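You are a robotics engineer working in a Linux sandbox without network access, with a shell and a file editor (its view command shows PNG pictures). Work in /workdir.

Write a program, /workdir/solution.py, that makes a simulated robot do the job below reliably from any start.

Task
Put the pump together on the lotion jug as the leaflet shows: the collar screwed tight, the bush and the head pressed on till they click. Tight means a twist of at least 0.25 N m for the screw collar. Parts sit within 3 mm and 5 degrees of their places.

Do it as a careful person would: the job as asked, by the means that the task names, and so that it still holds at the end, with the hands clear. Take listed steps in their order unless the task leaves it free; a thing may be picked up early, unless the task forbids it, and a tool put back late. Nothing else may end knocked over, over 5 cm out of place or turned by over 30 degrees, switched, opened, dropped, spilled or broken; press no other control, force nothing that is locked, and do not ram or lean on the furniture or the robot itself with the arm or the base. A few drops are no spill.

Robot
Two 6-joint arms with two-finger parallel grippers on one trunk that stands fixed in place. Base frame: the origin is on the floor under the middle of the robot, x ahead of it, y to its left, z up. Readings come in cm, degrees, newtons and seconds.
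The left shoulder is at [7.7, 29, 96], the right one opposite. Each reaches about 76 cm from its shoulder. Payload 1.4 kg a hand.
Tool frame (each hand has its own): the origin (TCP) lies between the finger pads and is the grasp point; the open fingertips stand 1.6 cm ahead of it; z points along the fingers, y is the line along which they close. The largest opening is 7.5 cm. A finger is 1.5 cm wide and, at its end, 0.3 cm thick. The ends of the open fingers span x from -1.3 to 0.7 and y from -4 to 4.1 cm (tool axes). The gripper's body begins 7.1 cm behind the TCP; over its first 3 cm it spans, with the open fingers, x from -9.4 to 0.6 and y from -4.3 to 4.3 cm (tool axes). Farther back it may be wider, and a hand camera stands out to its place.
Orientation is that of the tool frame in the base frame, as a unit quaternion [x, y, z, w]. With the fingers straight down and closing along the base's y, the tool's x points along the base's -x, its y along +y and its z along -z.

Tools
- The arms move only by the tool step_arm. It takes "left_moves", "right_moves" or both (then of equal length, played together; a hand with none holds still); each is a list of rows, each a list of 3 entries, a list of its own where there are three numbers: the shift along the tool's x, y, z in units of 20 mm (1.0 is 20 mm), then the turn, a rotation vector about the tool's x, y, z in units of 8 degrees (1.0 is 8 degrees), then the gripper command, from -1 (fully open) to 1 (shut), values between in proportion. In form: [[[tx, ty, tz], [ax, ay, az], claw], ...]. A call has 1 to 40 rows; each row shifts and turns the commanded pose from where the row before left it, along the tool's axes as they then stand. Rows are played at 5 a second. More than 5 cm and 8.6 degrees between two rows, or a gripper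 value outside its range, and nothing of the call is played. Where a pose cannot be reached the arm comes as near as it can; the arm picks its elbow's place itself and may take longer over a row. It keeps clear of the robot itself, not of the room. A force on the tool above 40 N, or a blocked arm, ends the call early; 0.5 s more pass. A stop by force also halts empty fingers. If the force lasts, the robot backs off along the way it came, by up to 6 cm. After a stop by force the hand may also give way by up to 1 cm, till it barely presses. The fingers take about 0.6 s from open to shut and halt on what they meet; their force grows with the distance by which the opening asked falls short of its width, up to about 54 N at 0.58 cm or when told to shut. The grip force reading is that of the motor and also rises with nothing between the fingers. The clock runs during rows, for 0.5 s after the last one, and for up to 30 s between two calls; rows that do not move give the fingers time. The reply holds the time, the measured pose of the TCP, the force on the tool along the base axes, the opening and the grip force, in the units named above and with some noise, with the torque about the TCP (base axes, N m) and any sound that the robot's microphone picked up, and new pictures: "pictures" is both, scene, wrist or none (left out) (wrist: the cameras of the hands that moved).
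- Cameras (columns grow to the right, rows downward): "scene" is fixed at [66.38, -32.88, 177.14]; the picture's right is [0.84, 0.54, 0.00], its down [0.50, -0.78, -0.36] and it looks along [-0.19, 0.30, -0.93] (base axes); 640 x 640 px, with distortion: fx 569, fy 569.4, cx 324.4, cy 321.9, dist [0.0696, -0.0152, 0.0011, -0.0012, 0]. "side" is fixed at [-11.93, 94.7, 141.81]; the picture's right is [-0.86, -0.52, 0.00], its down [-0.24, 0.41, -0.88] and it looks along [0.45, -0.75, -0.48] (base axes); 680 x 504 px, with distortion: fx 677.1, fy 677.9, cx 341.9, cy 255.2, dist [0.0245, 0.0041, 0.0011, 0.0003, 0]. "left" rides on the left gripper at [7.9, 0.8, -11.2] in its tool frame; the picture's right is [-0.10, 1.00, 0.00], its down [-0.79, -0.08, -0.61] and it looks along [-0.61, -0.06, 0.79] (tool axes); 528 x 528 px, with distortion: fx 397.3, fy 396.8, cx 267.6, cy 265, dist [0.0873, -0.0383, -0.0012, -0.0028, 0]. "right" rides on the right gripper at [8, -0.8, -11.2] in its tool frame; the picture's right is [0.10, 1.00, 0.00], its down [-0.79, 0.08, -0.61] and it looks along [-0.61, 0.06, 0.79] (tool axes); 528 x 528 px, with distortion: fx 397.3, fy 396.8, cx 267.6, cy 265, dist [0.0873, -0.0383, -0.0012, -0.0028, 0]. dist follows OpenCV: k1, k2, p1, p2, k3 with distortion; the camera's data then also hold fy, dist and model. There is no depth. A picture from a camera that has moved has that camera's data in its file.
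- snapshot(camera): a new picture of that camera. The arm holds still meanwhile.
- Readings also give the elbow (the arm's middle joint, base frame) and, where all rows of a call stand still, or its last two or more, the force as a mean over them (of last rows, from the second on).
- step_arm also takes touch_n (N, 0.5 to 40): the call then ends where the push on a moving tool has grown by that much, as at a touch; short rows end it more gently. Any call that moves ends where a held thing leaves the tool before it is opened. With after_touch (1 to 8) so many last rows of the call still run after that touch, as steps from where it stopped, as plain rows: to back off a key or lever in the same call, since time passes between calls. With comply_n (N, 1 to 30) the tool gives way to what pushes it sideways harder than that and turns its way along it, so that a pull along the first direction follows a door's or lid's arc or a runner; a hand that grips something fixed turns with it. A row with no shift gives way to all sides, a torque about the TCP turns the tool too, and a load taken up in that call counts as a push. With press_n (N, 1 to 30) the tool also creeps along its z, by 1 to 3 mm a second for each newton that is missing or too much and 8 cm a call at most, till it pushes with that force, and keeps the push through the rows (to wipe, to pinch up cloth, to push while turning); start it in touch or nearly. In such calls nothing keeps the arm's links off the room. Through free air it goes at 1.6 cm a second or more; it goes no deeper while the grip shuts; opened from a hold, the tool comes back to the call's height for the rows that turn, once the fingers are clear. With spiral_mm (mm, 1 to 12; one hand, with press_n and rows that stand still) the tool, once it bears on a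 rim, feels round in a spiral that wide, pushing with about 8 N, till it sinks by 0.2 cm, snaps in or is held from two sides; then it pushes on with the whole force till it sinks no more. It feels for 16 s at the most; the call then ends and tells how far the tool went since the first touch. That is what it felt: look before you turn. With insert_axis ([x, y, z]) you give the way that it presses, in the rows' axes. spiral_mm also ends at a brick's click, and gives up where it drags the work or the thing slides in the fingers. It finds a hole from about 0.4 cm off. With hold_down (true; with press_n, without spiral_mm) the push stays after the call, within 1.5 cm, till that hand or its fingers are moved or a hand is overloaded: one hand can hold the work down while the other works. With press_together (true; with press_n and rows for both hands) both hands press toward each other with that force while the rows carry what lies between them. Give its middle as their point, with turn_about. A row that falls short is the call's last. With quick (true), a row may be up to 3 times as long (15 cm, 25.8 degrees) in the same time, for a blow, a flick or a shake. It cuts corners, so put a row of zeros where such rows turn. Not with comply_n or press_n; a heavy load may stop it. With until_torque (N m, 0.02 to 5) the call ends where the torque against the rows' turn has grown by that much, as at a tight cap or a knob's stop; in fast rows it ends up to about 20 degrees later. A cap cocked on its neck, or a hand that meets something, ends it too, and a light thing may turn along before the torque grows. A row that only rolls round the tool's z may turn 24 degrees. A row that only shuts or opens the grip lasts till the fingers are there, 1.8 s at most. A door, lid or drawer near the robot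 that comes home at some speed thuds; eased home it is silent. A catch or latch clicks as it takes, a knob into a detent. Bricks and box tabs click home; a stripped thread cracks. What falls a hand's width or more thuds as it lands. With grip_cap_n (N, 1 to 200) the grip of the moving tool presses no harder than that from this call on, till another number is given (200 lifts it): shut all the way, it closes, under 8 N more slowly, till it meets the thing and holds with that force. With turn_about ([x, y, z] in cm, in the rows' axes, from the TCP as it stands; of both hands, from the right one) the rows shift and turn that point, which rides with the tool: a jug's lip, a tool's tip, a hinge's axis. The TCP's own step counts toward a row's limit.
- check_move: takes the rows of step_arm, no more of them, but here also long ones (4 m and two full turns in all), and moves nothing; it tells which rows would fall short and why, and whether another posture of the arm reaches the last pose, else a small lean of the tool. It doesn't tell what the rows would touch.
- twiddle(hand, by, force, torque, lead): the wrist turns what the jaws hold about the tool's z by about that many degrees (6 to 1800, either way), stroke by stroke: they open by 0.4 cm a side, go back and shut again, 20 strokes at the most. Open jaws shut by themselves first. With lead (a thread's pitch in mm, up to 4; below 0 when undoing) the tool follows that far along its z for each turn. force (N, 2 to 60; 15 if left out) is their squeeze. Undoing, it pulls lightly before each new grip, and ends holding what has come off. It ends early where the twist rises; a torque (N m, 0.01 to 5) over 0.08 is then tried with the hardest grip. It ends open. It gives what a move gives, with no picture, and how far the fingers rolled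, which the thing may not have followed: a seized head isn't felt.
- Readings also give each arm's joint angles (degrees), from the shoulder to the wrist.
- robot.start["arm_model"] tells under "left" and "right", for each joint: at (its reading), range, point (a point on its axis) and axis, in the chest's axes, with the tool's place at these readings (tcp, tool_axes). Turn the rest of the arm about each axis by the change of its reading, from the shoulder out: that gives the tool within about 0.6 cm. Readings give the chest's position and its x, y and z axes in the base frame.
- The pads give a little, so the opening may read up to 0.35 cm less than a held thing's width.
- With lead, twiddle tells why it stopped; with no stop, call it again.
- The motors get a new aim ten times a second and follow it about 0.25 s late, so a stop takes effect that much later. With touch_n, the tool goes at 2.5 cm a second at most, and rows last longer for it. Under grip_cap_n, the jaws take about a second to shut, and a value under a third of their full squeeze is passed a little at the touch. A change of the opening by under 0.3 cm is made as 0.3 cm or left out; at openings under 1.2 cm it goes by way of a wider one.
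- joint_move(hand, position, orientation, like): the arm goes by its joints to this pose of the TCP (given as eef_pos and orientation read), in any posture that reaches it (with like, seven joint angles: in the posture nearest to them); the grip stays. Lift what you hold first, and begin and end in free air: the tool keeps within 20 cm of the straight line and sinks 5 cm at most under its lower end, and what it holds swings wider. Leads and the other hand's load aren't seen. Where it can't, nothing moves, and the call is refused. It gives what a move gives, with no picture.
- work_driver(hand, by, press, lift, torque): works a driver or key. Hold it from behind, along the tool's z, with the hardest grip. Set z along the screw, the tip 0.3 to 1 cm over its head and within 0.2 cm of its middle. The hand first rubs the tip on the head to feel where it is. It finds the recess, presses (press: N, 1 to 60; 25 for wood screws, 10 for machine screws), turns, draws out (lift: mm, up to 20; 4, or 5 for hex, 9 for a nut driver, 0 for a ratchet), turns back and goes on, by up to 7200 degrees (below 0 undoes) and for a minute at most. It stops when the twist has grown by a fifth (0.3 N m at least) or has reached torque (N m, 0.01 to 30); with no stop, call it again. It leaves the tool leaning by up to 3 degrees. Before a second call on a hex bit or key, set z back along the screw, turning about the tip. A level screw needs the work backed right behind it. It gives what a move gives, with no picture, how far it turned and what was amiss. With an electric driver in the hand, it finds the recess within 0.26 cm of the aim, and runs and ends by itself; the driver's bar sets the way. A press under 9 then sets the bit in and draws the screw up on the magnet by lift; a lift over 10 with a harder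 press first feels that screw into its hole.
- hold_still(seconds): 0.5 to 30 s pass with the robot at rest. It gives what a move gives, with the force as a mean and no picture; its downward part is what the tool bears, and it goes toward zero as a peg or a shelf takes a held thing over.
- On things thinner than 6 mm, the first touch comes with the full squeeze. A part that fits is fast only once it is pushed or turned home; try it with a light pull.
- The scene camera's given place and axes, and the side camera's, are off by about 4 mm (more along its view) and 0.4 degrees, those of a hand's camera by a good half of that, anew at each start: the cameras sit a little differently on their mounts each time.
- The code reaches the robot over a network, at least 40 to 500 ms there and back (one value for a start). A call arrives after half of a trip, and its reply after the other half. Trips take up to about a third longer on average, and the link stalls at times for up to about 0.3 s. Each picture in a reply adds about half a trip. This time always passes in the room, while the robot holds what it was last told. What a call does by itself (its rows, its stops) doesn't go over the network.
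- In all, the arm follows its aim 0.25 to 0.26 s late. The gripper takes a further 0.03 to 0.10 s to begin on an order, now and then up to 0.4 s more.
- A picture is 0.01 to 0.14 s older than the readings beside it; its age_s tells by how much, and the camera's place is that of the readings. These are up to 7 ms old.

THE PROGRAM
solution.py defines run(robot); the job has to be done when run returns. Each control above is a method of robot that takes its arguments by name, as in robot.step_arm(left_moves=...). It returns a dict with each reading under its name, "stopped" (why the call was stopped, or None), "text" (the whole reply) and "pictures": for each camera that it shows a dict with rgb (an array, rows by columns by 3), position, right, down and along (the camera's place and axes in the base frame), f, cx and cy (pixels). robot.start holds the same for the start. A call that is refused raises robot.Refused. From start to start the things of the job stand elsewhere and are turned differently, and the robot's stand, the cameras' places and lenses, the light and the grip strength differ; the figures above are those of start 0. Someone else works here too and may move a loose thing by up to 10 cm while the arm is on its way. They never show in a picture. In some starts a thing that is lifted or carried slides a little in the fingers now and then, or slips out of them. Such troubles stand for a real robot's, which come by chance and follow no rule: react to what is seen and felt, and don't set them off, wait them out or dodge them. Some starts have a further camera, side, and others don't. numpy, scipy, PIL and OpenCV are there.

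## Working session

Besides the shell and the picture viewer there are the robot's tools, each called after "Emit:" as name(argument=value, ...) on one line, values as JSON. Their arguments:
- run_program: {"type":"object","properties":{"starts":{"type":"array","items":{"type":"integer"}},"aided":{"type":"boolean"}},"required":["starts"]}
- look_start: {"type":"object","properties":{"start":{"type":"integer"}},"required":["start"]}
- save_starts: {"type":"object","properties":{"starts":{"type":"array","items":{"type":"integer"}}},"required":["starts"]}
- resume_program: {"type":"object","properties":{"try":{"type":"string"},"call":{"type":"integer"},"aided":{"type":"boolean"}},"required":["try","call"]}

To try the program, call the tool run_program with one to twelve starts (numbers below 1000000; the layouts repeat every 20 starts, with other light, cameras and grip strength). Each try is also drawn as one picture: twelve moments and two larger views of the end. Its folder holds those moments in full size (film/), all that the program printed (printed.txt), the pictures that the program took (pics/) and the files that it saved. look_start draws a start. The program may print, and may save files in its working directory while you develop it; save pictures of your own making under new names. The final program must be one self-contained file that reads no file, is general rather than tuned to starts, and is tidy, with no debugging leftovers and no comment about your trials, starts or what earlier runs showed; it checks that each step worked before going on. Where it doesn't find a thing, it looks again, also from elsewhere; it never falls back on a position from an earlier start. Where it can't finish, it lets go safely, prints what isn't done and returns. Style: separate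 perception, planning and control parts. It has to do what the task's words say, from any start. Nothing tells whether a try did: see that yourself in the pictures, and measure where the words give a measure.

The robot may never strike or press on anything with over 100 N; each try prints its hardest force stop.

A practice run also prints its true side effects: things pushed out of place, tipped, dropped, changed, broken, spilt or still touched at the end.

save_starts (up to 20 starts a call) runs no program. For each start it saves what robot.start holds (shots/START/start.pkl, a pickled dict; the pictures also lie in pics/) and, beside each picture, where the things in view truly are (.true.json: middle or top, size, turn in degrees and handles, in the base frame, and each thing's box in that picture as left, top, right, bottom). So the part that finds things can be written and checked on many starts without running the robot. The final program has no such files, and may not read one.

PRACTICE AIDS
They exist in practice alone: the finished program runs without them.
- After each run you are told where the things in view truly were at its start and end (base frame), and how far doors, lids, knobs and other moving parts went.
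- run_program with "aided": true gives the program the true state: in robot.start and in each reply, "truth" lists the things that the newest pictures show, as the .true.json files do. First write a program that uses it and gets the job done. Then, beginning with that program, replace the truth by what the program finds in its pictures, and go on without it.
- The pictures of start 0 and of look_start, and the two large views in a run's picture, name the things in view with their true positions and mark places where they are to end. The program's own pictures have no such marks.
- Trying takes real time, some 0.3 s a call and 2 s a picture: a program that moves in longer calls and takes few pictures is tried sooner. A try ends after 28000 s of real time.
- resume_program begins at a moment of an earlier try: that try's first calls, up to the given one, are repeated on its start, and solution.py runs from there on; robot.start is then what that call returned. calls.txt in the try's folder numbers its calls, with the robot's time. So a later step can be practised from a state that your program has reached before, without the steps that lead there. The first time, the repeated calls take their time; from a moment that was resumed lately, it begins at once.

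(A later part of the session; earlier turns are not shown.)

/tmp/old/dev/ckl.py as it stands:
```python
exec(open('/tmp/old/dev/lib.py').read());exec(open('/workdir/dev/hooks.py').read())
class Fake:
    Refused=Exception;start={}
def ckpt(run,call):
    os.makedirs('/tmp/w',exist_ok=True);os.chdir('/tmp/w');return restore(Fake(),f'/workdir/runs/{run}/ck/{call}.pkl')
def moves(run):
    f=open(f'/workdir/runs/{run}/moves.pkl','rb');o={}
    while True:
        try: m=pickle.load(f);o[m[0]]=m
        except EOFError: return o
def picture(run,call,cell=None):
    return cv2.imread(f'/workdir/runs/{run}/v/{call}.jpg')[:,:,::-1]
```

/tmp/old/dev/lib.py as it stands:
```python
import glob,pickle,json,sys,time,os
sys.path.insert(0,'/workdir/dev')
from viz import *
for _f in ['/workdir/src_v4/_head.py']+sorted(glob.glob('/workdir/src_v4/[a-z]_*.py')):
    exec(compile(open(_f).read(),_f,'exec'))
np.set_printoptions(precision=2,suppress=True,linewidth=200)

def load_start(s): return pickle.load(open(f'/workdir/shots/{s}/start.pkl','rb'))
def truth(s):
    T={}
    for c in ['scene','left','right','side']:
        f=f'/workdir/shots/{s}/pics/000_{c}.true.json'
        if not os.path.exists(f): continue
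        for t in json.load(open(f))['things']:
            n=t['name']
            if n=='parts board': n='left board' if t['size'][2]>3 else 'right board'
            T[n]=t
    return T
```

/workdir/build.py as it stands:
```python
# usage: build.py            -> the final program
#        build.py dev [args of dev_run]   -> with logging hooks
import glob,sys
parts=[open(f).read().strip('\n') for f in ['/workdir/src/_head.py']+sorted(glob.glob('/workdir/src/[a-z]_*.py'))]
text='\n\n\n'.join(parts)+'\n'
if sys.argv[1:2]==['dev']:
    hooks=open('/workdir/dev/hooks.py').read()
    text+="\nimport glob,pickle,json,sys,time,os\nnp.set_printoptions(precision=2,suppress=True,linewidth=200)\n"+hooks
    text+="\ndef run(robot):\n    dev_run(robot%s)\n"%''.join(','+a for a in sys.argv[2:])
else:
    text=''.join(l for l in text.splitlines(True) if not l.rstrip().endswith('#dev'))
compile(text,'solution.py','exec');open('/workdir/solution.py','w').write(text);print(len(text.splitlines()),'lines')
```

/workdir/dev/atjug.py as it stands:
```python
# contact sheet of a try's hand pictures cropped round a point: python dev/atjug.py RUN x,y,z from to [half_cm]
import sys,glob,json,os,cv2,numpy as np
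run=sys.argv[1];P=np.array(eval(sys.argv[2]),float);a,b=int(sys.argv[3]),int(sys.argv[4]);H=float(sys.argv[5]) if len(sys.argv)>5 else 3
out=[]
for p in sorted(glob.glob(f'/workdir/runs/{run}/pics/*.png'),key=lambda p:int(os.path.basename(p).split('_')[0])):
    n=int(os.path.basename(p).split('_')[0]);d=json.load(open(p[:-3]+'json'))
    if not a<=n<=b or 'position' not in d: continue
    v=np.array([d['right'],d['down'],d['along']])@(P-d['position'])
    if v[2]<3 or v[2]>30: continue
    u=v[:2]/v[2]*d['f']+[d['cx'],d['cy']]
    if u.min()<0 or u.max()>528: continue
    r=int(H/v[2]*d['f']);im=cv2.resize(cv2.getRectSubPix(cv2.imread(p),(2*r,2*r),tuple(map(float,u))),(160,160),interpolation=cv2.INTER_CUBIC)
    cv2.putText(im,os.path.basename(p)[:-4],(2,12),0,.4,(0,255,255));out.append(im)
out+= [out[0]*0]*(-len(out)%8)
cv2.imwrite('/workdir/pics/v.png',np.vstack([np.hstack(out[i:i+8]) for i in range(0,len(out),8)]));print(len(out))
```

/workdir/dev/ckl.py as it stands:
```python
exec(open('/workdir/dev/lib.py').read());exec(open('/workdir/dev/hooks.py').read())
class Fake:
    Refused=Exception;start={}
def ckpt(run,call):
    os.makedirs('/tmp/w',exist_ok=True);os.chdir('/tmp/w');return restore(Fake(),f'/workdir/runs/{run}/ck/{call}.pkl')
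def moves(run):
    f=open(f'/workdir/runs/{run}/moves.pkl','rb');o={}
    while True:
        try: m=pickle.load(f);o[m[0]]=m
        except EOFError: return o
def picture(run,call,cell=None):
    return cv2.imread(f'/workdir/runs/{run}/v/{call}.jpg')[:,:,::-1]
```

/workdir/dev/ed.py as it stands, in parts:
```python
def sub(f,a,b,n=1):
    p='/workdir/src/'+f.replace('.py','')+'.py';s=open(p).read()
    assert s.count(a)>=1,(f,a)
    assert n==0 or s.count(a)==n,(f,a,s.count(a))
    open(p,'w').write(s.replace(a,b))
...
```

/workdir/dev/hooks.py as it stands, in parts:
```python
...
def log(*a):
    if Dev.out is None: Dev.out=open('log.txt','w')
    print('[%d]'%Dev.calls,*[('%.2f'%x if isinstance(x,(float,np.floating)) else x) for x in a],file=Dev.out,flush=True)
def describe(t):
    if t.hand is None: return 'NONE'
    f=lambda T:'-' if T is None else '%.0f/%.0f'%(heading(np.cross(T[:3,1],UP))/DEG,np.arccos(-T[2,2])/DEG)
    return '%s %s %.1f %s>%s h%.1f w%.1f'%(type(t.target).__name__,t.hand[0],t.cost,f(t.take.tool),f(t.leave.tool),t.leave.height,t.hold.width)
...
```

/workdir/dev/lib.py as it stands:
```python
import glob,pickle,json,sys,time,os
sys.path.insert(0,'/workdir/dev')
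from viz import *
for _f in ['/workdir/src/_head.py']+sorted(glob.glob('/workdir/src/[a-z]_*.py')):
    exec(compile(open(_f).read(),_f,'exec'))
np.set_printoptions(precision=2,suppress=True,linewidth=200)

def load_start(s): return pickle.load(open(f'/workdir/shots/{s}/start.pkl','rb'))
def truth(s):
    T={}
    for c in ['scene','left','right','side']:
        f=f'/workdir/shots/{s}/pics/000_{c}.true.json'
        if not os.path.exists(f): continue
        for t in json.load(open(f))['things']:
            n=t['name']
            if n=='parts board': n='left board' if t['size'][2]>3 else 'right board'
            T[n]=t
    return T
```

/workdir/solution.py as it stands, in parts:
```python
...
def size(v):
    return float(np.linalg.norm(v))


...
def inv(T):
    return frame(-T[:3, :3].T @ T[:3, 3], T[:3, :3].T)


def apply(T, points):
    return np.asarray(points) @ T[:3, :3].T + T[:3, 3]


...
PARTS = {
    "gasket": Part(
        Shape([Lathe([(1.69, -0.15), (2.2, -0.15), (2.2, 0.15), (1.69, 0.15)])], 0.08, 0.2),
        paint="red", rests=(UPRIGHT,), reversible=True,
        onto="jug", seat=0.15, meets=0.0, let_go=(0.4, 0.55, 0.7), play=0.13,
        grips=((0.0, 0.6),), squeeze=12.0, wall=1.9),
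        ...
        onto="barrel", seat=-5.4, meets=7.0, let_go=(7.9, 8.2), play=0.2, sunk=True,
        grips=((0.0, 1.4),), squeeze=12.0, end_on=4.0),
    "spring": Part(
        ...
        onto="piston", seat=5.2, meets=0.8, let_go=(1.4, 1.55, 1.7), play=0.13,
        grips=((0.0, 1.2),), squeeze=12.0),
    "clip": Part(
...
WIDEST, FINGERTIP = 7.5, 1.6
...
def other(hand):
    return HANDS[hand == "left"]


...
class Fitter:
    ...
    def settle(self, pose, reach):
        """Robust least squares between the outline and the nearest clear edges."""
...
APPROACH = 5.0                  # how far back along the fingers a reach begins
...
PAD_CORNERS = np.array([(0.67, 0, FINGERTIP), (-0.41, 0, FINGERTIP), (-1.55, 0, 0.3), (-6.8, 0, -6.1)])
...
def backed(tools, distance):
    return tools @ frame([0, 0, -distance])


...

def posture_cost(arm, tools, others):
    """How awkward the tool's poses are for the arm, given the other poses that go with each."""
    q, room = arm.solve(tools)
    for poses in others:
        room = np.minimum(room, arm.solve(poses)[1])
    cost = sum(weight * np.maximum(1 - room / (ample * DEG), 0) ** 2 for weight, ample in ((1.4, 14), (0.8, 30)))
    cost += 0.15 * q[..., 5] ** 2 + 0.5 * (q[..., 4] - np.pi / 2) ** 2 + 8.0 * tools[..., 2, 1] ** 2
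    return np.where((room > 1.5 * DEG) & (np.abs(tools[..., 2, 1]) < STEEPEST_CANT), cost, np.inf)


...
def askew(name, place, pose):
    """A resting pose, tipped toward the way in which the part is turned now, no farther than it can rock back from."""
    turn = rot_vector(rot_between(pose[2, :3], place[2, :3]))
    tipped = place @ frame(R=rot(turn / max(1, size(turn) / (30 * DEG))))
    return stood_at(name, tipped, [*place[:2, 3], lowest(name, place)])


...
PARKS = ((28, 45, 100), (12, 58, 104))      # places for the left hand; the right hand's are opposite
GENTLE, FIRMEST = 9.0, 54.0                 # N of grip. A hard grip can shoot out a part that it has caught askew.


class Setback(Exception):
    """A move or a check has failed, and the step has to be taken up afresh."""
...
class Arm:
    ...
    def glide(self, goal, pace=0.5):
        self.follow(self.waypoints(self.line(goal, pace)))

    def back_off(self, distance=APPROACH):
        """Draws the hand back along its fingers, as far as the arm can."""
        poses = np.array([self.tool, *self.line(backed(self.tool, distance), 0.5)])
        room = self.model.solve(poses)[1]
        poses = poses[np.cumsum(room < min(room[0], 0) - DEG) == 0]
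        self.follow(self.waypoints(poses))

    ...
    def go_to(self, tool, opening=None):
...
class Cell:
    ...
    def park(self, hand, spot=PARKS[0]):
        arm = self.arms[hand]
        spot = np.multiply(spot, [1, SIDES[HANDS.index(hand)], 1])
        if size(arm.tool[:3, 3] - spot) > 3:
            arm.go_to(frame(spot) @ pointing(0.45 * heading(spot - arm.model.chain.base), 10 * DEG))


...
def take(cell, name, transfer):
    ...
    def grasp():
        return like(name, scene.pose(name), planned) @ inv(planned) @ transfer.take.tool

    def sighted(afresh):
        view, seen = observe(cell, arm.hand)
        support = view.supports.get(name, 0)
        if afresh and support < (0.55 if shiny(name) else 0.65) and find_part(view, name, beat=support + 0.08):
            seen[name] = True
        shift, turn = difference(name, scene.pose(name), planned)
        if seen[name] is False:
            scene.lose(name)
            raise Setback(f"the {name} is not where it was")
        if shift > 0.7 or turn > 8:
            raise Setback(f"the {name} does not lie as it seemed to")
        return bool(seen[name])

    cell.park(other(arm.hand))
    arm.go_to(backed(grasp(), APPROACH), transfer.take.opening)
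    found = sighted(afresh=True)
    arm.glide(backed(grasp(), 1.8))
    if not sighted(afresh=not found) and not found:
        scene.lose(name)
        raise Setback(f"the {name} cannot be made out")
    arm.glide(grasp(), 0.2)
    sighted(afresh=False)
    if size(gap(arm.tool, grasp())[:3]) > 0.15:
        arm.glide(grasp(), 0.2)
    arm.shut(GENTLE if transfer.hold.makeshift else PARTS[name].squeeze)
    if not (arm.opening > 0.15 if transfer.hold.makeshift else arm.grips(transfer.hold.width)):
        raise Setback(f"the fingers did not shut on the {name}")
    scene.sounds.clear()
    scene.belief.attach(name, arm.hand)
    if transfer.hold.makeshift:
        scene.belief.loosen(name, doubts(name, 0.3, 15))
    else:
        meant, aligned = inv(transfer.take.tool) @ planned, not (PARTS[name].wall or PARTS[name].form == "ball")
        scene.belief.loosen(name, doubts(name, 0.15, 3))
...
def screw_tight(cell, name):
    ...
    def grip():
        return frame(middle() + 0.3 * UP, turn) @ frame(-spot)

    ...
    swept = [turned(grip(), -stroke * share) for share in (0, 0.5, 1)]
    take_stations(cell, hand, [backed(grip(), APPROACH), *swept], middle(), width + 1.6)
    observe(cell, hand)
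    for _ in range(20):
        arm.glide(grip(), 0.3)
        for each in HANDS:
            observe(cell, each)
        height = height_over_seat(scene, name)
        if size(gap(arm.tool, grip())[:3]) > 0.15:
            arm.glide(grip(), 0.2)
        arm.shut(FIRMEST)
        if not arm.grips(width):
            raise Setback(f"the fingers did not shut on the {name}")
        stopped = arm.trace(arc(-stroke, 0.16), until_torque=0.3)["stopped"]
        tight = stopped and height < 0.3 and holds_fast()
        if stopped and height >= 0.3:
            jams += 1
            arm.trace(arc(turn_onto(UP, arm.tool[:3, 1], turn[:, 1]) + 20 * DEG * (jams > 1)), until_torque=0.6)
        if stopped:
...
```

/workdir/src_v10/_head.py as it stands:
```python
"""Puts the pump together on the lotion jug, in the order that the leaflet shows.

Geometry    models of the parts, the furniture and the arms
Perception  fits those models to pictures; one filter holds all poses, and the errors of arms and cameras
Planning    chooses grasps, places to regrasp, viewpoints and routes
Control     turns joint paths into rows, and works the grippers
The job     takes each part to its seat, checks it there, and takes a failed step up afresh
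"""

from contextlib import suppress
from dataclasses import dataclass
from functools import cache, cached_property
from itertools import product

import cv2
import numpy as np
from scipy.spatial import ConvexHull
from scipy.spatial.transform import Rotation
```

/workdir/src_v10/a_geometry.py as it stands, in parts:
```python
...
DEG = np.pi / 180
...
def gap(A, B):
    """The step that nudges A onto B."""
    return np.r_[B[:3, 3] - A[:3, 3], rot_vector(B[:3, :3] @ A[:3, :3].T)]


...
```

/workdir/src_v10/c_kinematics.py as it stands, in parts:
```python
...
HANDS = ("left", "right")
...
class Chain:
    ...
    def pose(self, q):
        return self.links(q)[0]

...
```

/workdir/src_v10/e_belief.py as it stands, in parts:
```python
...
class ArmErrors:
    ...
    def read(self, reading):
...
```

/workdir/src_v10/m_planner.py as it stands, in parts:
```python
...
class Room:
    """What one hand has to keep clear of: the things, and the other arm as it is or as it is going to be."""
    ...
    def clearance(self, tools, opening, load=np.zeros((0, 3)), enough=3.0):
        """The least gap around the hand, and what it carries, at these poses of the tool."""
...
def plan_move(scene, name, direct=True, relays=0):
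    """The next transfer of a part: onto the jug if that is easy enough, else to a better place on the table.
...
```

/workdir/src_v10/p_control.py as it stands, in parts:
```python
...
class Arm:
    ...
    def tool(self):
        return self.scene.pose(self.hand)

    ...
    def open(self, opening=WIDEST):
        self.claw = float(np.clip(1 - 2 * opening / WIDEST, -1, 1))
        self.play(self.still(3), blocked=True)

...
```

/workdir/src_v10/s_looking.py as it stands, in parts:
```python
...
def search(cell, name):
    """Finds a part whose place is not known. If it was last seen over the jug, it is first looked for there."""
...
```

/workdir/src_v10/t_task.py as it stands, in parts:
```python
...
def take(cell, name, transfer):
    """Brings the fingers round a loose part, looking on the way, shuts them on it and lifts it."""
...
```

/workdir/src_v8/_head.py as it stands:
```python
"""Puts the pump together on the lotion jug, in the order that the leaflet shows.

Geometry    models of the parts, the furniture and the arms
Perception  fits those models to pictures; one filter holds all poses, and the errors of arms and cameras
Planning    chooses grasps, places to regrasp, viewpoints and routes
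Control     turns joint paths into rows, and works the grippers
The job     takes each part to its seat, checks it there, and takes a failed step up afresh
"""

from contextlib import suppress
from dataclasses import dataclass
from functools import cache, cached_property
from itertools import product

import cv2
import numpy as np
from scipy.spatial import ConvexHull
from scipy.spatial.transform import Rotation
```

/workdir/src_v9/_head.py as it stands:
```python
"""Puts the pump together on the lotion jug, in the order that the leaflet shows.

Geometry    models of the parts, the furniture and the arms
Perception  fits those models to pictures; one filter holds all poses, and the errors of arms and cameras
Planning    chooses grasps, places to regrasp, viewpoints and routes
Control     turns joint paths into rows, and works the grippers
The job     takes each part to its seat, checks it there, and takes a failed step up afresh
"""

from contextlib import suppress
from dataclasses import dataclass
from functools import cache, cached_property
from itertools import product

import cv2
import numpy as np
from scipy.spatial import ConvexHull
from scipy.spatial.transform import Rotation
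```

```bash
cd /workdir; for x in "047_start358 71" "050_start423 93" "050_start471 93" "050_start451 92"; do set -- $x; echo == $1; grep -A22 "^\[$2\] steel ball On" runs/$1/log.txt | grep -v CHECKP | sed -E 's/(left|right) board [^,]*,//g; s/(leaflet|holder|jug|spring|piston|gasket|barrel)[?!]? [0-9][^,]*,?//g' | cut -c1-140 | head -16; done; python - <<'E'
import cv2,numpy as np,pickle,glob,os
rows=[]
for run,c0 in (('047_start358',71),('050_start423',93),('050_start471',93)):
    calls=sorted(int(os.path.basename(p)[:-4]) for p in glob.glob(f'runs/{run}/v/*.jpg'));calls=[c for c in calls if c>c0][:6]
    r=[]
    for c in calls:
        im=cv2.imread(f'runs/{run}/v/{c}.jpg');src,d=pickle.load(open(f'runs/{run}/v/{c}.pkl','rb'))
        im=cv2.resize(im[120:280,185:345],(256,256),interpolation=cv2.INTER_CUBIC)
        for n,(ok,p) in d.items():
            for x,y in p[::2]: cv2.circle(im,(int((x+.5-185)*1.6),int((y+.5-120)*1.6)),0,(0,255,0) if ok else (0,0,255),-1)
        cv2.putText(im,f'{run} {c}',(2,14),0,.45,(0,255,255));r.append(im)
    rows.append(np.hstack(r))
cv2.imwrite('pics/v.png',np.vstack(rows))
E
```

```text
== 047_start358
[71] steel ball OnJug l 2.0 -10/40>-40/50 h7.9 w1.4
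[75]   look left    steel ball 0.81/11/77
[77]   look left   steel ball 0.81/2/84
[79]   look left   steel ball 0.62/0/95
[80] grasp error [ 0.   -0.14  0.14 -0.02 -0.01 -0.37]
[81] opening 1.29 1.40
[83]   look left   steel ball! 0.83/1/72, steel ball! 0.83/0/73
[83] SETBACK steel ball the steel ball is not in the fingers as it was
[85] steel ball OnJug l 0.6 ->-40/50 h7.9 w1.4
[88]   look left       steel ball 0.77/0/73, collar 0.90/1/245, blue ball 0.90/0/26
[89]   look right       steel ball 0.95/0/20
[92]   look left       steel ball 0.81/0/73, collar 0.91/1/241, blue ball 0.95/0/24
[93]   look right       steel ball 0.58/0/15
[93] miss [-0.1   0.01  0.  ] turn 0.00 height -0.09
[96]   look left        collar 0.87/0/320, blue ball 0.93/0/24
[97]   look right      
== 050_start423
[93] steel ball OnJug l 1.3 10/20>-40/30 h7.9 w1.4
[97]   look left  steel ball 0.61/0/68,  
[99]   look left  steel ball 0.65/2/82, 
[101]   look left  steel ball 0.41/1/31, steel ball 0.79/6/17, 
[101] SETBACK steel ball the steel ball does not lie as it seemed to
[104] steel ball OnJug l 1.6 -100/0>-40/30 h7.9 w1.4
[107]   look left  steel ball 0.14/2/60, steel ball 0.57/6/59, 
[107] SETBACK steel ball the steel ball does not lie as it seemed to
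[109] steel ball OnJug l 2.0 -30/20>-40/30 h7.9 w1.4
[112]   look left  steel ball? 0.32/2/66, steel ball? 0.44/0/68, 
[112]   found steel ball [58.   38.43 75.5 ] tilt 0 support 0.48
[114]   look left  steel ball 0.42/0/80, steel ball 0.43/0/80, 
[116]   look left  steel ball 0.63/3/87, 
[117] grasp error [ 0.16 -0.1   0.18 -0.01 -0.31 -0.08]
[118] opening 1.27 1.40
[120]   look left  steel ball 0.77/0/72, 
== 050_start471
[93] steel ball OnJug l 2.3 -80/10>-40/40 h7.9 w1.4
[98]   look left     steel ball 0.82/11/65
[100]   look left   steel ball 0.73/1/82
[102]   look left   steel ball 0.86/1/87
[103] grasp error [-0.48  0.07 -0.29  0.42  1.   -0.06]
[104] STOPPED stopped in row 1 (left hand): the held thing left the tool; the commanded pose is now the measured one
[104] opening 0.06 1.40
[104] SETBACK steel ball the fingers did not shut on the steel ball
[108] steel ball OnJug l 2.2 90/0>-40/40 h7.9 w1.4
[112]   look left  steel ball 0.16/0/60, steel ball 0.57/3/61
[114]   look left  steel ball 0.42/0/74, steel ball 0.76/1/75
[116]   look left  steel ball 0.81/1/79
[117] grasp error [-0.    0.08 -0.46  0.25  0.02  0.1 ]
[118] opening 1.27 1.40
[120]   look left  steel ball 0.77/3/67
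[120] steel ball OnJug l 0.2 ->-40/40 h7.9 w1.4
== 050_start451
[92] steel ball OnJug l 1.3 -70/10>-40/40 h7.9 w1.4
[97]   look left     steel ball 0.80/3/67
[99]   look left    steel ball 0.77/0/79
[101]   look left   steel ball 0.81/1/88
[102] grasp error [-0.26 -0.11 -0.39  0.25  0.23  0.02]
[103] opening 1.29 1.40
[105]   look left     steel ball 0.76/3/68
[105] steel ball OnJug l 0.2 ->-40/40 h7.9 w1.4
[108]   look left        steel ball 0.72/1/67, head 0.87/0/161
[109]   look right         steel ball 0.97/5/22
[112]   look left       steel ball 0.76/1/67, head 0.90/0/139
[113]   look right        steel ball 0.59/0/15
[113] miss [-0.02 -0.06  0.  ] turn 0.00 height -0.09
[116]   look left      
[117]   look right       
[117] rests steel ball height 0.00 miss [-0. -0.  0.] turn 0.00
```

View /workdir/pics/v.png

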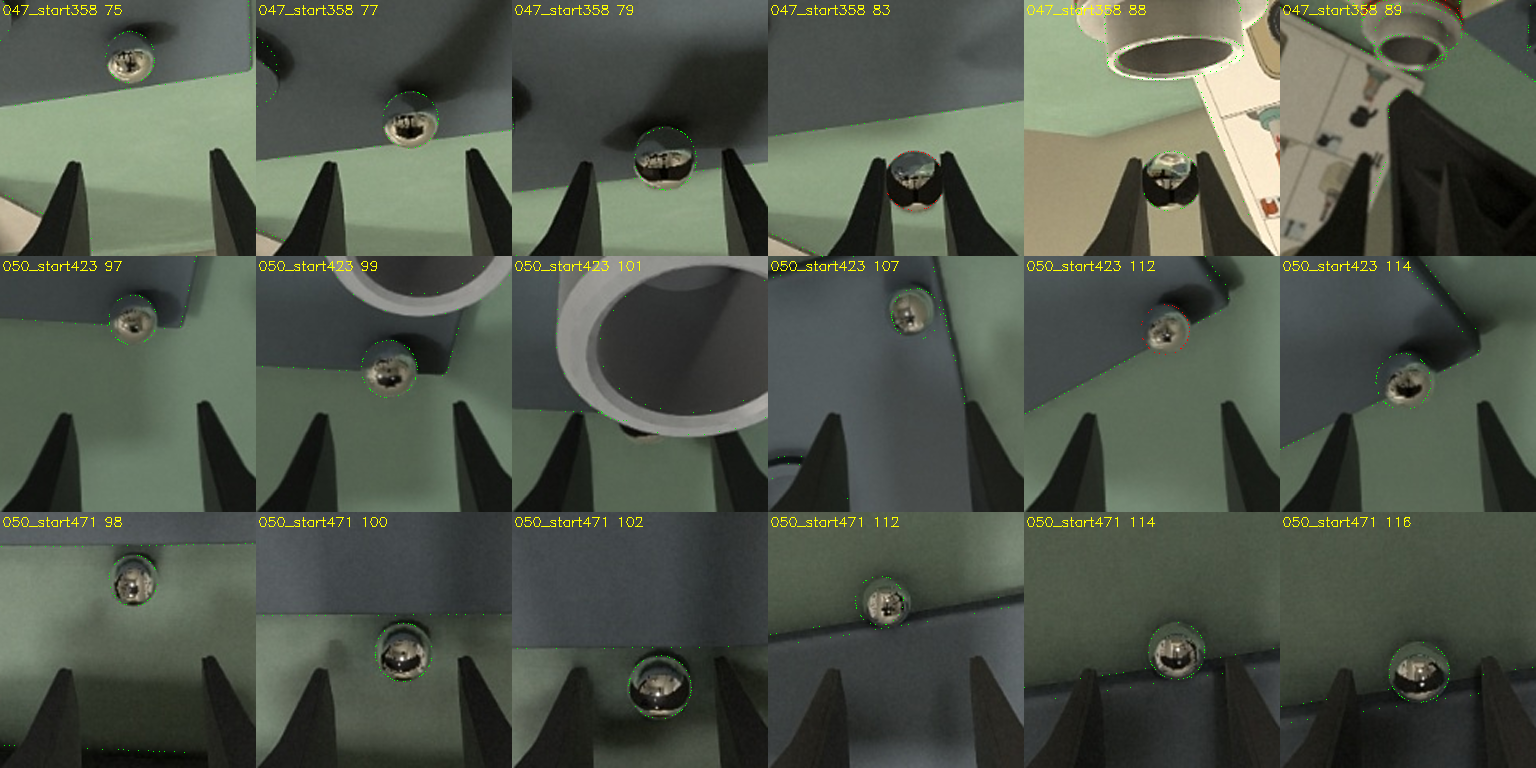

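```bash
cd /workdir; cat > /tmp/f.py <<'E'
exec(open('/workdir/dev/ckl.py').read())
import re
np.set_printoptions(precision=2,suppress=True,linewidth=200)
for run,ck,calls in (('050_start471',93,(97,99,101,103,111,113,115,117)),('050_start451',92,(96,98,100,102)),('049_start411',127,range(128,138)),('049_start422',241,range(243,251))):
    cell=ckpt(run,ck);M=moves(run);print(run)
    L={int(re.match(r'\[(\d+)\]',l)[1]):l for l in open(f'/workdir/runs/{run}/replies.txt',errors='replace') if l.startswith('[')}
    for c in calls:
        if c in M:
            _,h,g,aim,q,rows,o,st=M[c];ch=cell.scene.arms[h].chain
            e=gap(ch.pose(g[1]),ch.pose(q))
            print(c,h[0],'dq',(g[1]-g[0])/DEG,'err',(q-g[1])/DEG,'lead',(aim-q)/DEG,'xyz',e[:3],re.search(h+r'_mean force: (\[.*?\])',L[c])[1])
E
OMP_NUM_THREADS=1 python /tmp/f.py
```

```text
050_start471
97 l dq [   8.66   -4.     -7.09   12.85   61.7  -155.42] err [ 0.01  0.8  -1.59  0.95 -0.58 -0.42] lead [ 0.15 -0.55  1.37 -1.4   1.   -0.14] xyz [ 0.1  -0.22  0.  ] [-5.62, 1.93, -0.05]
99 l dq [ 0.95  2.2   3.26 -5.72  1.04  1.24] err [-0.02  0.08  0.84 -0.55 -0.4   0.11] lead [ 0.18  0.17 -0.62  0.1   0.82  0.45] xyz [-0.25 -0.   -0.45] [-2.68, 1.55, 1.05]
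101 l dq [ 0.33  1.31  0.45 -2.41  0.31  0.27] err [ 0.16 -0.01  0.62 -0.24  0.62  0.17] lead [-0.    0.26 -0.4  -0.21 -0.2   0.38] xyz [-0.2   0.12 -0.24] [-1.2, 0.29, 4.87]
103 l dq [-0.28 -0.29 -0.09 -0.06 -0.57 -0.23] err [-0.21 -0.22 -0.27 -0.6  -0.03 -0.05] lead [ 0.05 -0.03  0.07  0.07 -0.39 -0.48] xyz [ 0.51 -0.02  0.32] [-4.44, 1.52, 0.68]
111 l dq [ -5.42  -3.66   8.81   1.08   9.19 164.  ] err [-0.29 -0.82  1.14 -0.31  0.2   0.09] lead [ 0.13  1.07 -0.92 -0.14  0.22  0.47] xyz [-0.11  0.36  0.17] [-3.08, 0.7, 0.33]
113 l dq [-0.63  4.74 -0.98 -3.69 -0.27 -0.73] err [ 0.    0.27 -0.5   0.    0.05  0.09] lead [-0.16 -0.02  0.28 -0.45 -0.44 -0.65] xyz [ 0.18 -0.04 -0.01] [-5.19, 1.47, 0.47]
115 l dq [-0.03  0.99  2.38 -3.11 -0.13 -0.06] err [-0.1  -0.02 -1.06  1.36 -0.76 -0.17] lead [-0.06  0.27  1.28 -1.81  0.31 -0.4 ] xyz [-0.02 -0.14  0.5 ] [-0.75, 0.64, 10.41]
117 l dq [ 0.33  0.52  0.34 -0.91  0.66  0.27] err [-0.02 -0.46 -0.22  0.58 -0.21 -0.09] lead [ 0.18  0.71  0.44 -1.03  0.63  0.58] xyz [ 0.02 -0.06  0.48] [-1.35, 3.82, 17.65]
050_start451
96 l dq [   8.54   -5.3    -5.13   11.15   62.66 -146.02] err [ 0.09 -0.14  0.48 -0.39 -0.43 -0.42] lead [ 0.07  0.39 -0.7  -0.06  0.85 -0.14] xyz [-0.07 -0.17 -0.1 ] [-5.13, 1.77, 0.26]
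98 l dq [ 0.46  3.32  1.03 -4.45  0.9   0.63] err [ 0.06  0.19 -0.52  0.37 -0.11  0.25] lead [ 0.1   0.06  0.74 -0.82  0.53  0.31] xyz [-0.   -0.11  0.06] [-1.44, 0.49, 0.94]
100 l dq [ 0.27  1.63  0.99 -2.66  0.05  0.11] err [ 0.03 -0.15  0.66 -0.45 -0.07  0.2 ] lead [ 0.13  0.4  -0.44 -0.    0.5   0.29] xyz [-0.14 -0.   -0.16] [-2.25, 0.98, 0.98]
102 l dq [-0.08 -0.09 -0.21  0.29 -0.03 -0.23] err [-0.31 -0.1  -0.72  0.6  -0.19 -0.26] lead [ 0.15 -0.15  0.5  -0.15  0.33 -0.3 ] xyz [0.24 0.15 0.39] [-4.1, 1.46, -0.05]
049_start411
129 l dq [ -3.23  13.42  -5.18  -5.74 -15.58 -51.34] err [-0.24  0.13 -0.25  0.15 -0.1  -0.19] lead [ 0.08  0.12  0.03 -0.6  -0.32 -0.37] xyz [ 0.11  0.16 -0.  ] [-3.38, 0.93, 0.44]
131 l dq [ 1.11  4.45 -1.29 -3.49  0.09  1.  ] err [ 0.29 -0.18  0.12 -0.1  -0.03  0.25] lead [-0.13  0.43 -0.34 -0.35  0.08  0.31] xyz [-0.08 -0.27  0.11] [-4.75, 1.57, 0.83]
133 l dq [ 0.59  2.48 -0.45 -2.09  0.06  0.36] err [ 0.1   0.01 -0.25  0.04 -0.11  0.23] lead [ 0.06  0.24  0.03 -0.49  0.31  0.32] xyz [ 0.06 -0.16  0.1 ] [-2.83, 1.42, 0.96]
135 l dq [-0.06 -0.22  0.67 -0.25  0.04 -0.29] err [-0.18 -0.01 -0.58  0.06 -0.04 -0.11] lead [ 0.03 -0.24  0.8  -0.51  0.32 -0.45] xyz [0.36 0.03 0.28] [0.17, -0.09, 0.79]
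137 l dq [-0.03 -3.04 -2.13  5.18 -0.01 -0.03] err [ 0.02 -0.15  0.87 -0.14  0.14 -0.16] lead [-0.12 -0.1  -1.09  0.59  0.22 -0.24] xyz [-0.33  0.16 -0.28] [1.14, -0.44, -1.86]
049_start422
244 r dq [-12.15  22.96  13.32  -1.29  18.29  60.56] err [-0.19  0.36  0.11 -0.04  0.01  0.02] lead [ 0.03 -0.11  0.11 -0.41  0.41  0.54] xyz [-0.09 -0.15 -0.18] [-0.94, -1.11, 0.61]
246 r dq [-2.08  6.33  1.74 -8.92 -0.28 -2.54] err [ 0.01  0.48 -0.42  0.35  0.07  0.33] lead [-0.17 -0.23  0.64 -0.8  -0.45 -0.89] xyz [ 0.04  0.02 -0.07] [-0.25, 0.34, 1.16]
248 r dq [-1.45  3.83  0.93 -5.55 -0.45 -1.81] err [ 0.51 -1.51 -0.15  2.16  0.33  0.71] lead [-0.67  1.76  0.37 -2.61 -0.75 -1.27] xyz [-0.3   0.02  0.59] [-0.44, 0.61, 1.35]
250 r dq [-0.58  1.61  0.06 -2.23 -0.43 -0.99] err [ 0.46 -1.51 -0.11  2.12  0.35  0.73] lead [-0.62  1.76  0.33 -2.57 -0.77 -1.29] xyz [-0.3  -0.01  0.58] [-0.44, 0.31, 1.4]
```

```bash
cd /workdir; cat > /tmp/b.py <<'E'
exec(open('/workdir/dev/ckl.py').read())
import re,glob
np.set_printoptions(precision=2,suppress=True,linewidth=200)
R=[]
for d in sorted(glob.glob('/workdir/runs/0[345]*')):
    run=os.path.basename(d)
    if int(run[:3])<34 or not os.path.exists(d+'/log.txt'): continue
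    for m in re.finditer(r'CHECKPOINT before (?:put_on|set_down) (steel ball|blue ball) (\d+)',open(d+'/log.txt',errors='replace').read()):
        try: st=pickle.load(open(f'{d}/ck/{m[2]}.pkl','rb'))
        except Exception: continue
        if m[1] in st['poses'] and st['parents'][m[1]] in HANDS: R.append((run,m[1],st['poses'][m[1]][:3,3]))
P=np.array([r[2] for r in R]);print(len(R),np.histogram(P[:,2],np.arange(-.2,1.7,.15)))
for r in sorted(R,key=lambda r:-r[2][2])[:10]: print(r)
for r in sorted(R,key=lambda r:-r[2][0])[:6]: print('x',r)
for r in sorted(R,key=lambda r:r[2][0]+.88*(1.6-r[2][2]))[:4]: print('-x',r)
for run,ck,name in (('050_start471',93,'steel ball'),('050_start471',108,'steel ball'),('050_start451',92,'steel ball'),('045_start339',89,'steel ball'),('039_start299',87,'steel ball'),('049_start419',85,'steel ball')):
    cell=ckpt(run,ck);sc=cell.scene;t=plan_move(sc,name)
    print(run,ck,describe(t),'bite',-t.hold.tool[:3,3],'open',t.take.opening,'take cost %.2f'%t.take.cost,'clear %.2f'%Room(sc,t.hand,[name]).clearance(t.take.tool,t.take.opening),'cant %.2f'%t.take.tool[2,1])
E
OMP_NUM_THREADS=1 python /tmp/b.py
```

```text
188 (array([ 0,  0,  0,  0,  0,  0,  0,  4, 44, 91, 41,  6]), array([-0.2 , -0.05,  0.1 ,  0.25,  0.4 ,  0.55,  0.7 ,  0.85,  1.  ,  1.15,  1.3 ,  1.45,  1.6 ]))
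('050_start471', 'steel ball', array([ 0.23, -0.03,  1.67]))
('039_start299', 'steel ball', array([0.32, 0.05, 1.63]))
('045_start340', 'blue ball', array([ 0.32, -0.01,  1.49]))
('039_start291', 'steel ball', array([ 0.62, -0.03,  1.49]))
('049_start418', 'steel ball', array([ 0.09, -0.02,  1.48]))
('050_start429', 'steel ball', array([ 0.38, -0.03,  1.48]))
('039_start289', 'steel ball', array([ 0.29, -0.02,  1.47]))
('039_start291', 'blue ball', array([0.38, 0.  , 1.45]))
('034_start266', 'blue ball', array([ 0.15, -0.  ,  1.44]))
('050_start426', 'blue ball', array([ 0.69, -0.01,  1.44]))
x ('042_start311', 'blue ball', array([0.83, 0.02, 1.28]))
x ('042_start318', 'steel ball', array([0.72, 0.  , 1.44]))
x ('050_start426', 'blue ball', array([ 0.69, -0.01,  1.44]))
x ('045_start348', 'steel ball', array([ 0.65, -0.02,  1.41]))
x ('039_start291', 'steel ball', array([ 0.62, -0.03,  1.49]))
x ('045_start341', 'blue ball', array([0.6 , 0.01, 1.28]))
-x ('050_start451', 'steel ball', array([-0.09, -0.07,  1.44]))
-x ('042_start316', 'steel ball', array([-0.24, -0.  ,  1.24]))
-x ('039_start294', 'steel ball', array([-0.32, -0.01,  1.12]))
-x ('045_start338', 'steel ball', array([-0.12,  0.  ,  1.35]))
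050_start471 93 OnJug l 2.3 -80/10>-40/40 h7.9 w1.4 bite [ 0.35 -0.    1.3 ] open 2.9 take cost 1.17 clear 0.20 cant 0.00
050_start471 108 OnJug l 2.2 90/0>-40/40 h7.9 w1.4 bite [ 0.15 -0.    1.15] open 2.9 take cost 1.80 clear 0.16 cant 0.00
050_start451 92 OnJug l 1.3 -70/10>-40/40 h7.9 w1.4 bite [ 0.15 -0.    1.15] open 2.9 take cost 0.94 clear 0.21 cant 0.00
045_start339 89 OnJug l 6.7 90/18>-40/50 h7.9 w1.4 bite [ 0.35 -0.    1.3 ] open 2.2 take cost 5.20 clear 0.00 cant -0.31
039_start299 87 OnJug l 4.5 50/50>-40/50 h7.9 w1.4 bite [ 0.35 -0.    1.3 ] open 2.9 take cost 3.04 clear 0.09 cant 0.00
049_start419 85 OnJug l 6.7 90/18>-40/50 h7.9 w1.4 bite [ 0.35 -0.    1.3 ] open 2.2 take cost 5.30 clear -0.01 cant -0.31
```

```bash
cd /workdir; cat dev/ed.py; python - <<'E'
exec(open('/workdir/dev/ed.py').read())
sub('p_control','''    def back_off(self, distance=APPROACH):''','''    def settle(self, goal):
        """Makes up for the little by which a move has missed its goal. Short moves miss too, so it may take a few."""
        for tolerance in (0.15, 0.22, 0.3):
            before = self.tool
            if tolerance < size(gap(before, goal)[:3]) < NEAR_MISS:
                self.glide(goal, 0.2)
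            if size(gap(before, self.tool)[:3]) < 0.12:     # it is there, or something is in the way
                break

    def back_off(self, distance=APPROACH):''')
sub('p_control','''can shoot out a part that it has caught askew.
''','''can shoot out a part that it has caught askew.
NEAR_MISS = 1.1                             # how far from its goal a move may end and still be put right on the spot
''')
sub('t_task','''    def sighted(afresh):''','''    def leeway():
        return Room(scene, arm.hand, [name]).clearance(grasp(), transfer.take.opening, enough=0.3)

    def sighted(afresh):''')
sub('t_task','''        if shift > 0.7 or turn > 8:
''','''        log("  sighted", shift, turn, "leeway", leeway(), planned_leeway)  #dev
        if turn > 8 or shift > 1.5 or shift > 0.7 and leeway() < planned_leeway - 0.1:
''')
sub('t_task','''    cell.park(other(arm.hand))
    arm.go_to(backed(grasp(), APPROACH), transfer.take.opening)
''','''    planned_leeway = leeway()
    cell.park(other(arm.hand))
    arm.go_to(backed(grasp(), APPROACH), transfer.take.opening)
''')
sub('t_task','''    if size(gap(arm.tool, grasp())[:3]) > 0.15:
        arm.glide(grasp(), 0.2)
    log("grasp error", gap(arm.tool, grasp()) * [1, 1, 1, 57, 57, 57])  #dev
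''','''    arm.settle(grasp())
    log("grasp error", gap(arm.tool, grasp()) * [1, 1, 1, 57, 57, 57], apply(inv(arm.tool), scene.pose(name)[:3, 3]))  #dev
    if size(gap(arm.tool, grasp())[:3]) > NEAR_MISS or would_squeeze_out(scene, name, arm.tool):
        raise Setback(f"the fingers have not come round the {name}")
''')
sub('t_task','''        if size(gap(arm.tool, grip())[:3]) > 0.15:
            arm.glide(grip(), 0.2)
''','''        arm.settle(grip())
''')
sub('m_planner','''def posture_cost(''','''def would_squeeze_out(scene, name, tool):
    """Whether a ball lies too near the edge of the pads. With each failed try, a little more is risked."""
    x, _, z = apply(inv(tool), scene.pose(name)[:3, 3])
    margin = min(PAD_CORNERS[0, 0] - x, FINGERTIP - z)
    return PARTS[name].form == "ball" and margin < 0.1 - 0.04 * len(scene.mishaps)


def posture_cost(''')
sub('b_parts','grips=((0.0, 1.4),), squeeze=12.0','grips=((0.0, 1.4),), squeeze=6.0')
sub('b_parts','grips=((0.0, 1.2),), squeeze=12.0','grips=((0.0, 1.2),), squeeze=6.0')
E
git -C /workdir status 2>/dev/null | head -2; ls -d src_v*; diff -r src src_v10 | grep -c '^[<>]'; python build.py dev; python -m pyflakes solution.py 2>&1 | head -5
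```

```text
def sub(f,a,b,n=1):
    p='/workdir/src/'+f.replace('.py','')+'.py';s=open(p).read()
    assert s.count(a)>=1,(f,a)
    assert n==0 or s.count(a)==n,(f,a,s.count(a))
    open(p,'w').write(s.replace(a,b))
def swap(f,start,end,new):
    "replaces from the text start up to (not including) the text end"
    p='/workdir/src/'+f.replace('.py','')+'.py';s=open(p).read()
    assert s.count(start)==1,(f,start,s.count(start))
    i=s.index(start);j=s.index(end,i+len(start)) if end else len(s)
    open(p,'w').write(s[:i]+new+s[j:])
src_v0
src_v1
src_v10
src_v2
src_v3
src_v4
src_v5
src_v6
src_v7
src_v8
src_v9
38
3040 lines
python3.13: No module named pyflakes
```

```bash
cd /workdir; cat runs/051_start511/printed.txt runs/051_start432/printed.txt; python dev/atjug.py 051_start511 0,0,0 0 1 2>/dev/null; grep -h "found collar" runs/0{49,50}_start{411,431,451,471,491}/log.txt 2>/dev/null | head -12; grep -c "SETBACK collar" runs/0{49,50}_start{411,431,451,471,491}/log.txt 2>/dev/null
```

```text
bush: a pose is out of reach
collar: the collar does not lie as it seemed to
collar: the collar does not lie as it seemed to
collar: the collar does not lie as it seemed to
collar: the collar does not lie as it seemed to
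collar: the collar is not where it was
clip: the clip does not lie as it seemed to
clip: the clip does not sit right
The pump is together.
spring: the spring cannot be made out
spring: the spring cannot be made out
The pump is together.
[26]   found collar [ 38.42 -39.35  76.14] tilt 12 support 0.77
[24]   found collar [ 39.08 -39.88  75.66] tilt 13 support 0.77
[24]   found collar [ 39.09 -39.88  75.66] tilt 13 support 0.77
[21]   found collar [ 38.64 -40.    75.71] tilt 13 support 0.77
[29]   found collar [ 39.15 -40.04  75.89] tilt 12 support 0.77
[22]   found collar [ 38.62 -39.93  75.77] tilt 13 support 0.77
runs/049_start411/log.txt:0
runs/049_start431/log.txt:0
runs/050_start431/log.txt:0
runs/050_start451/log.txt:0
runs/050_start471/log.txt:0
runs/050_start491/log.txt:0
```

```bash
cd /workdir; python dev/atjug.py 051_start511 38.6,-39.9,75.8 0 700 6
```

```text
16
```

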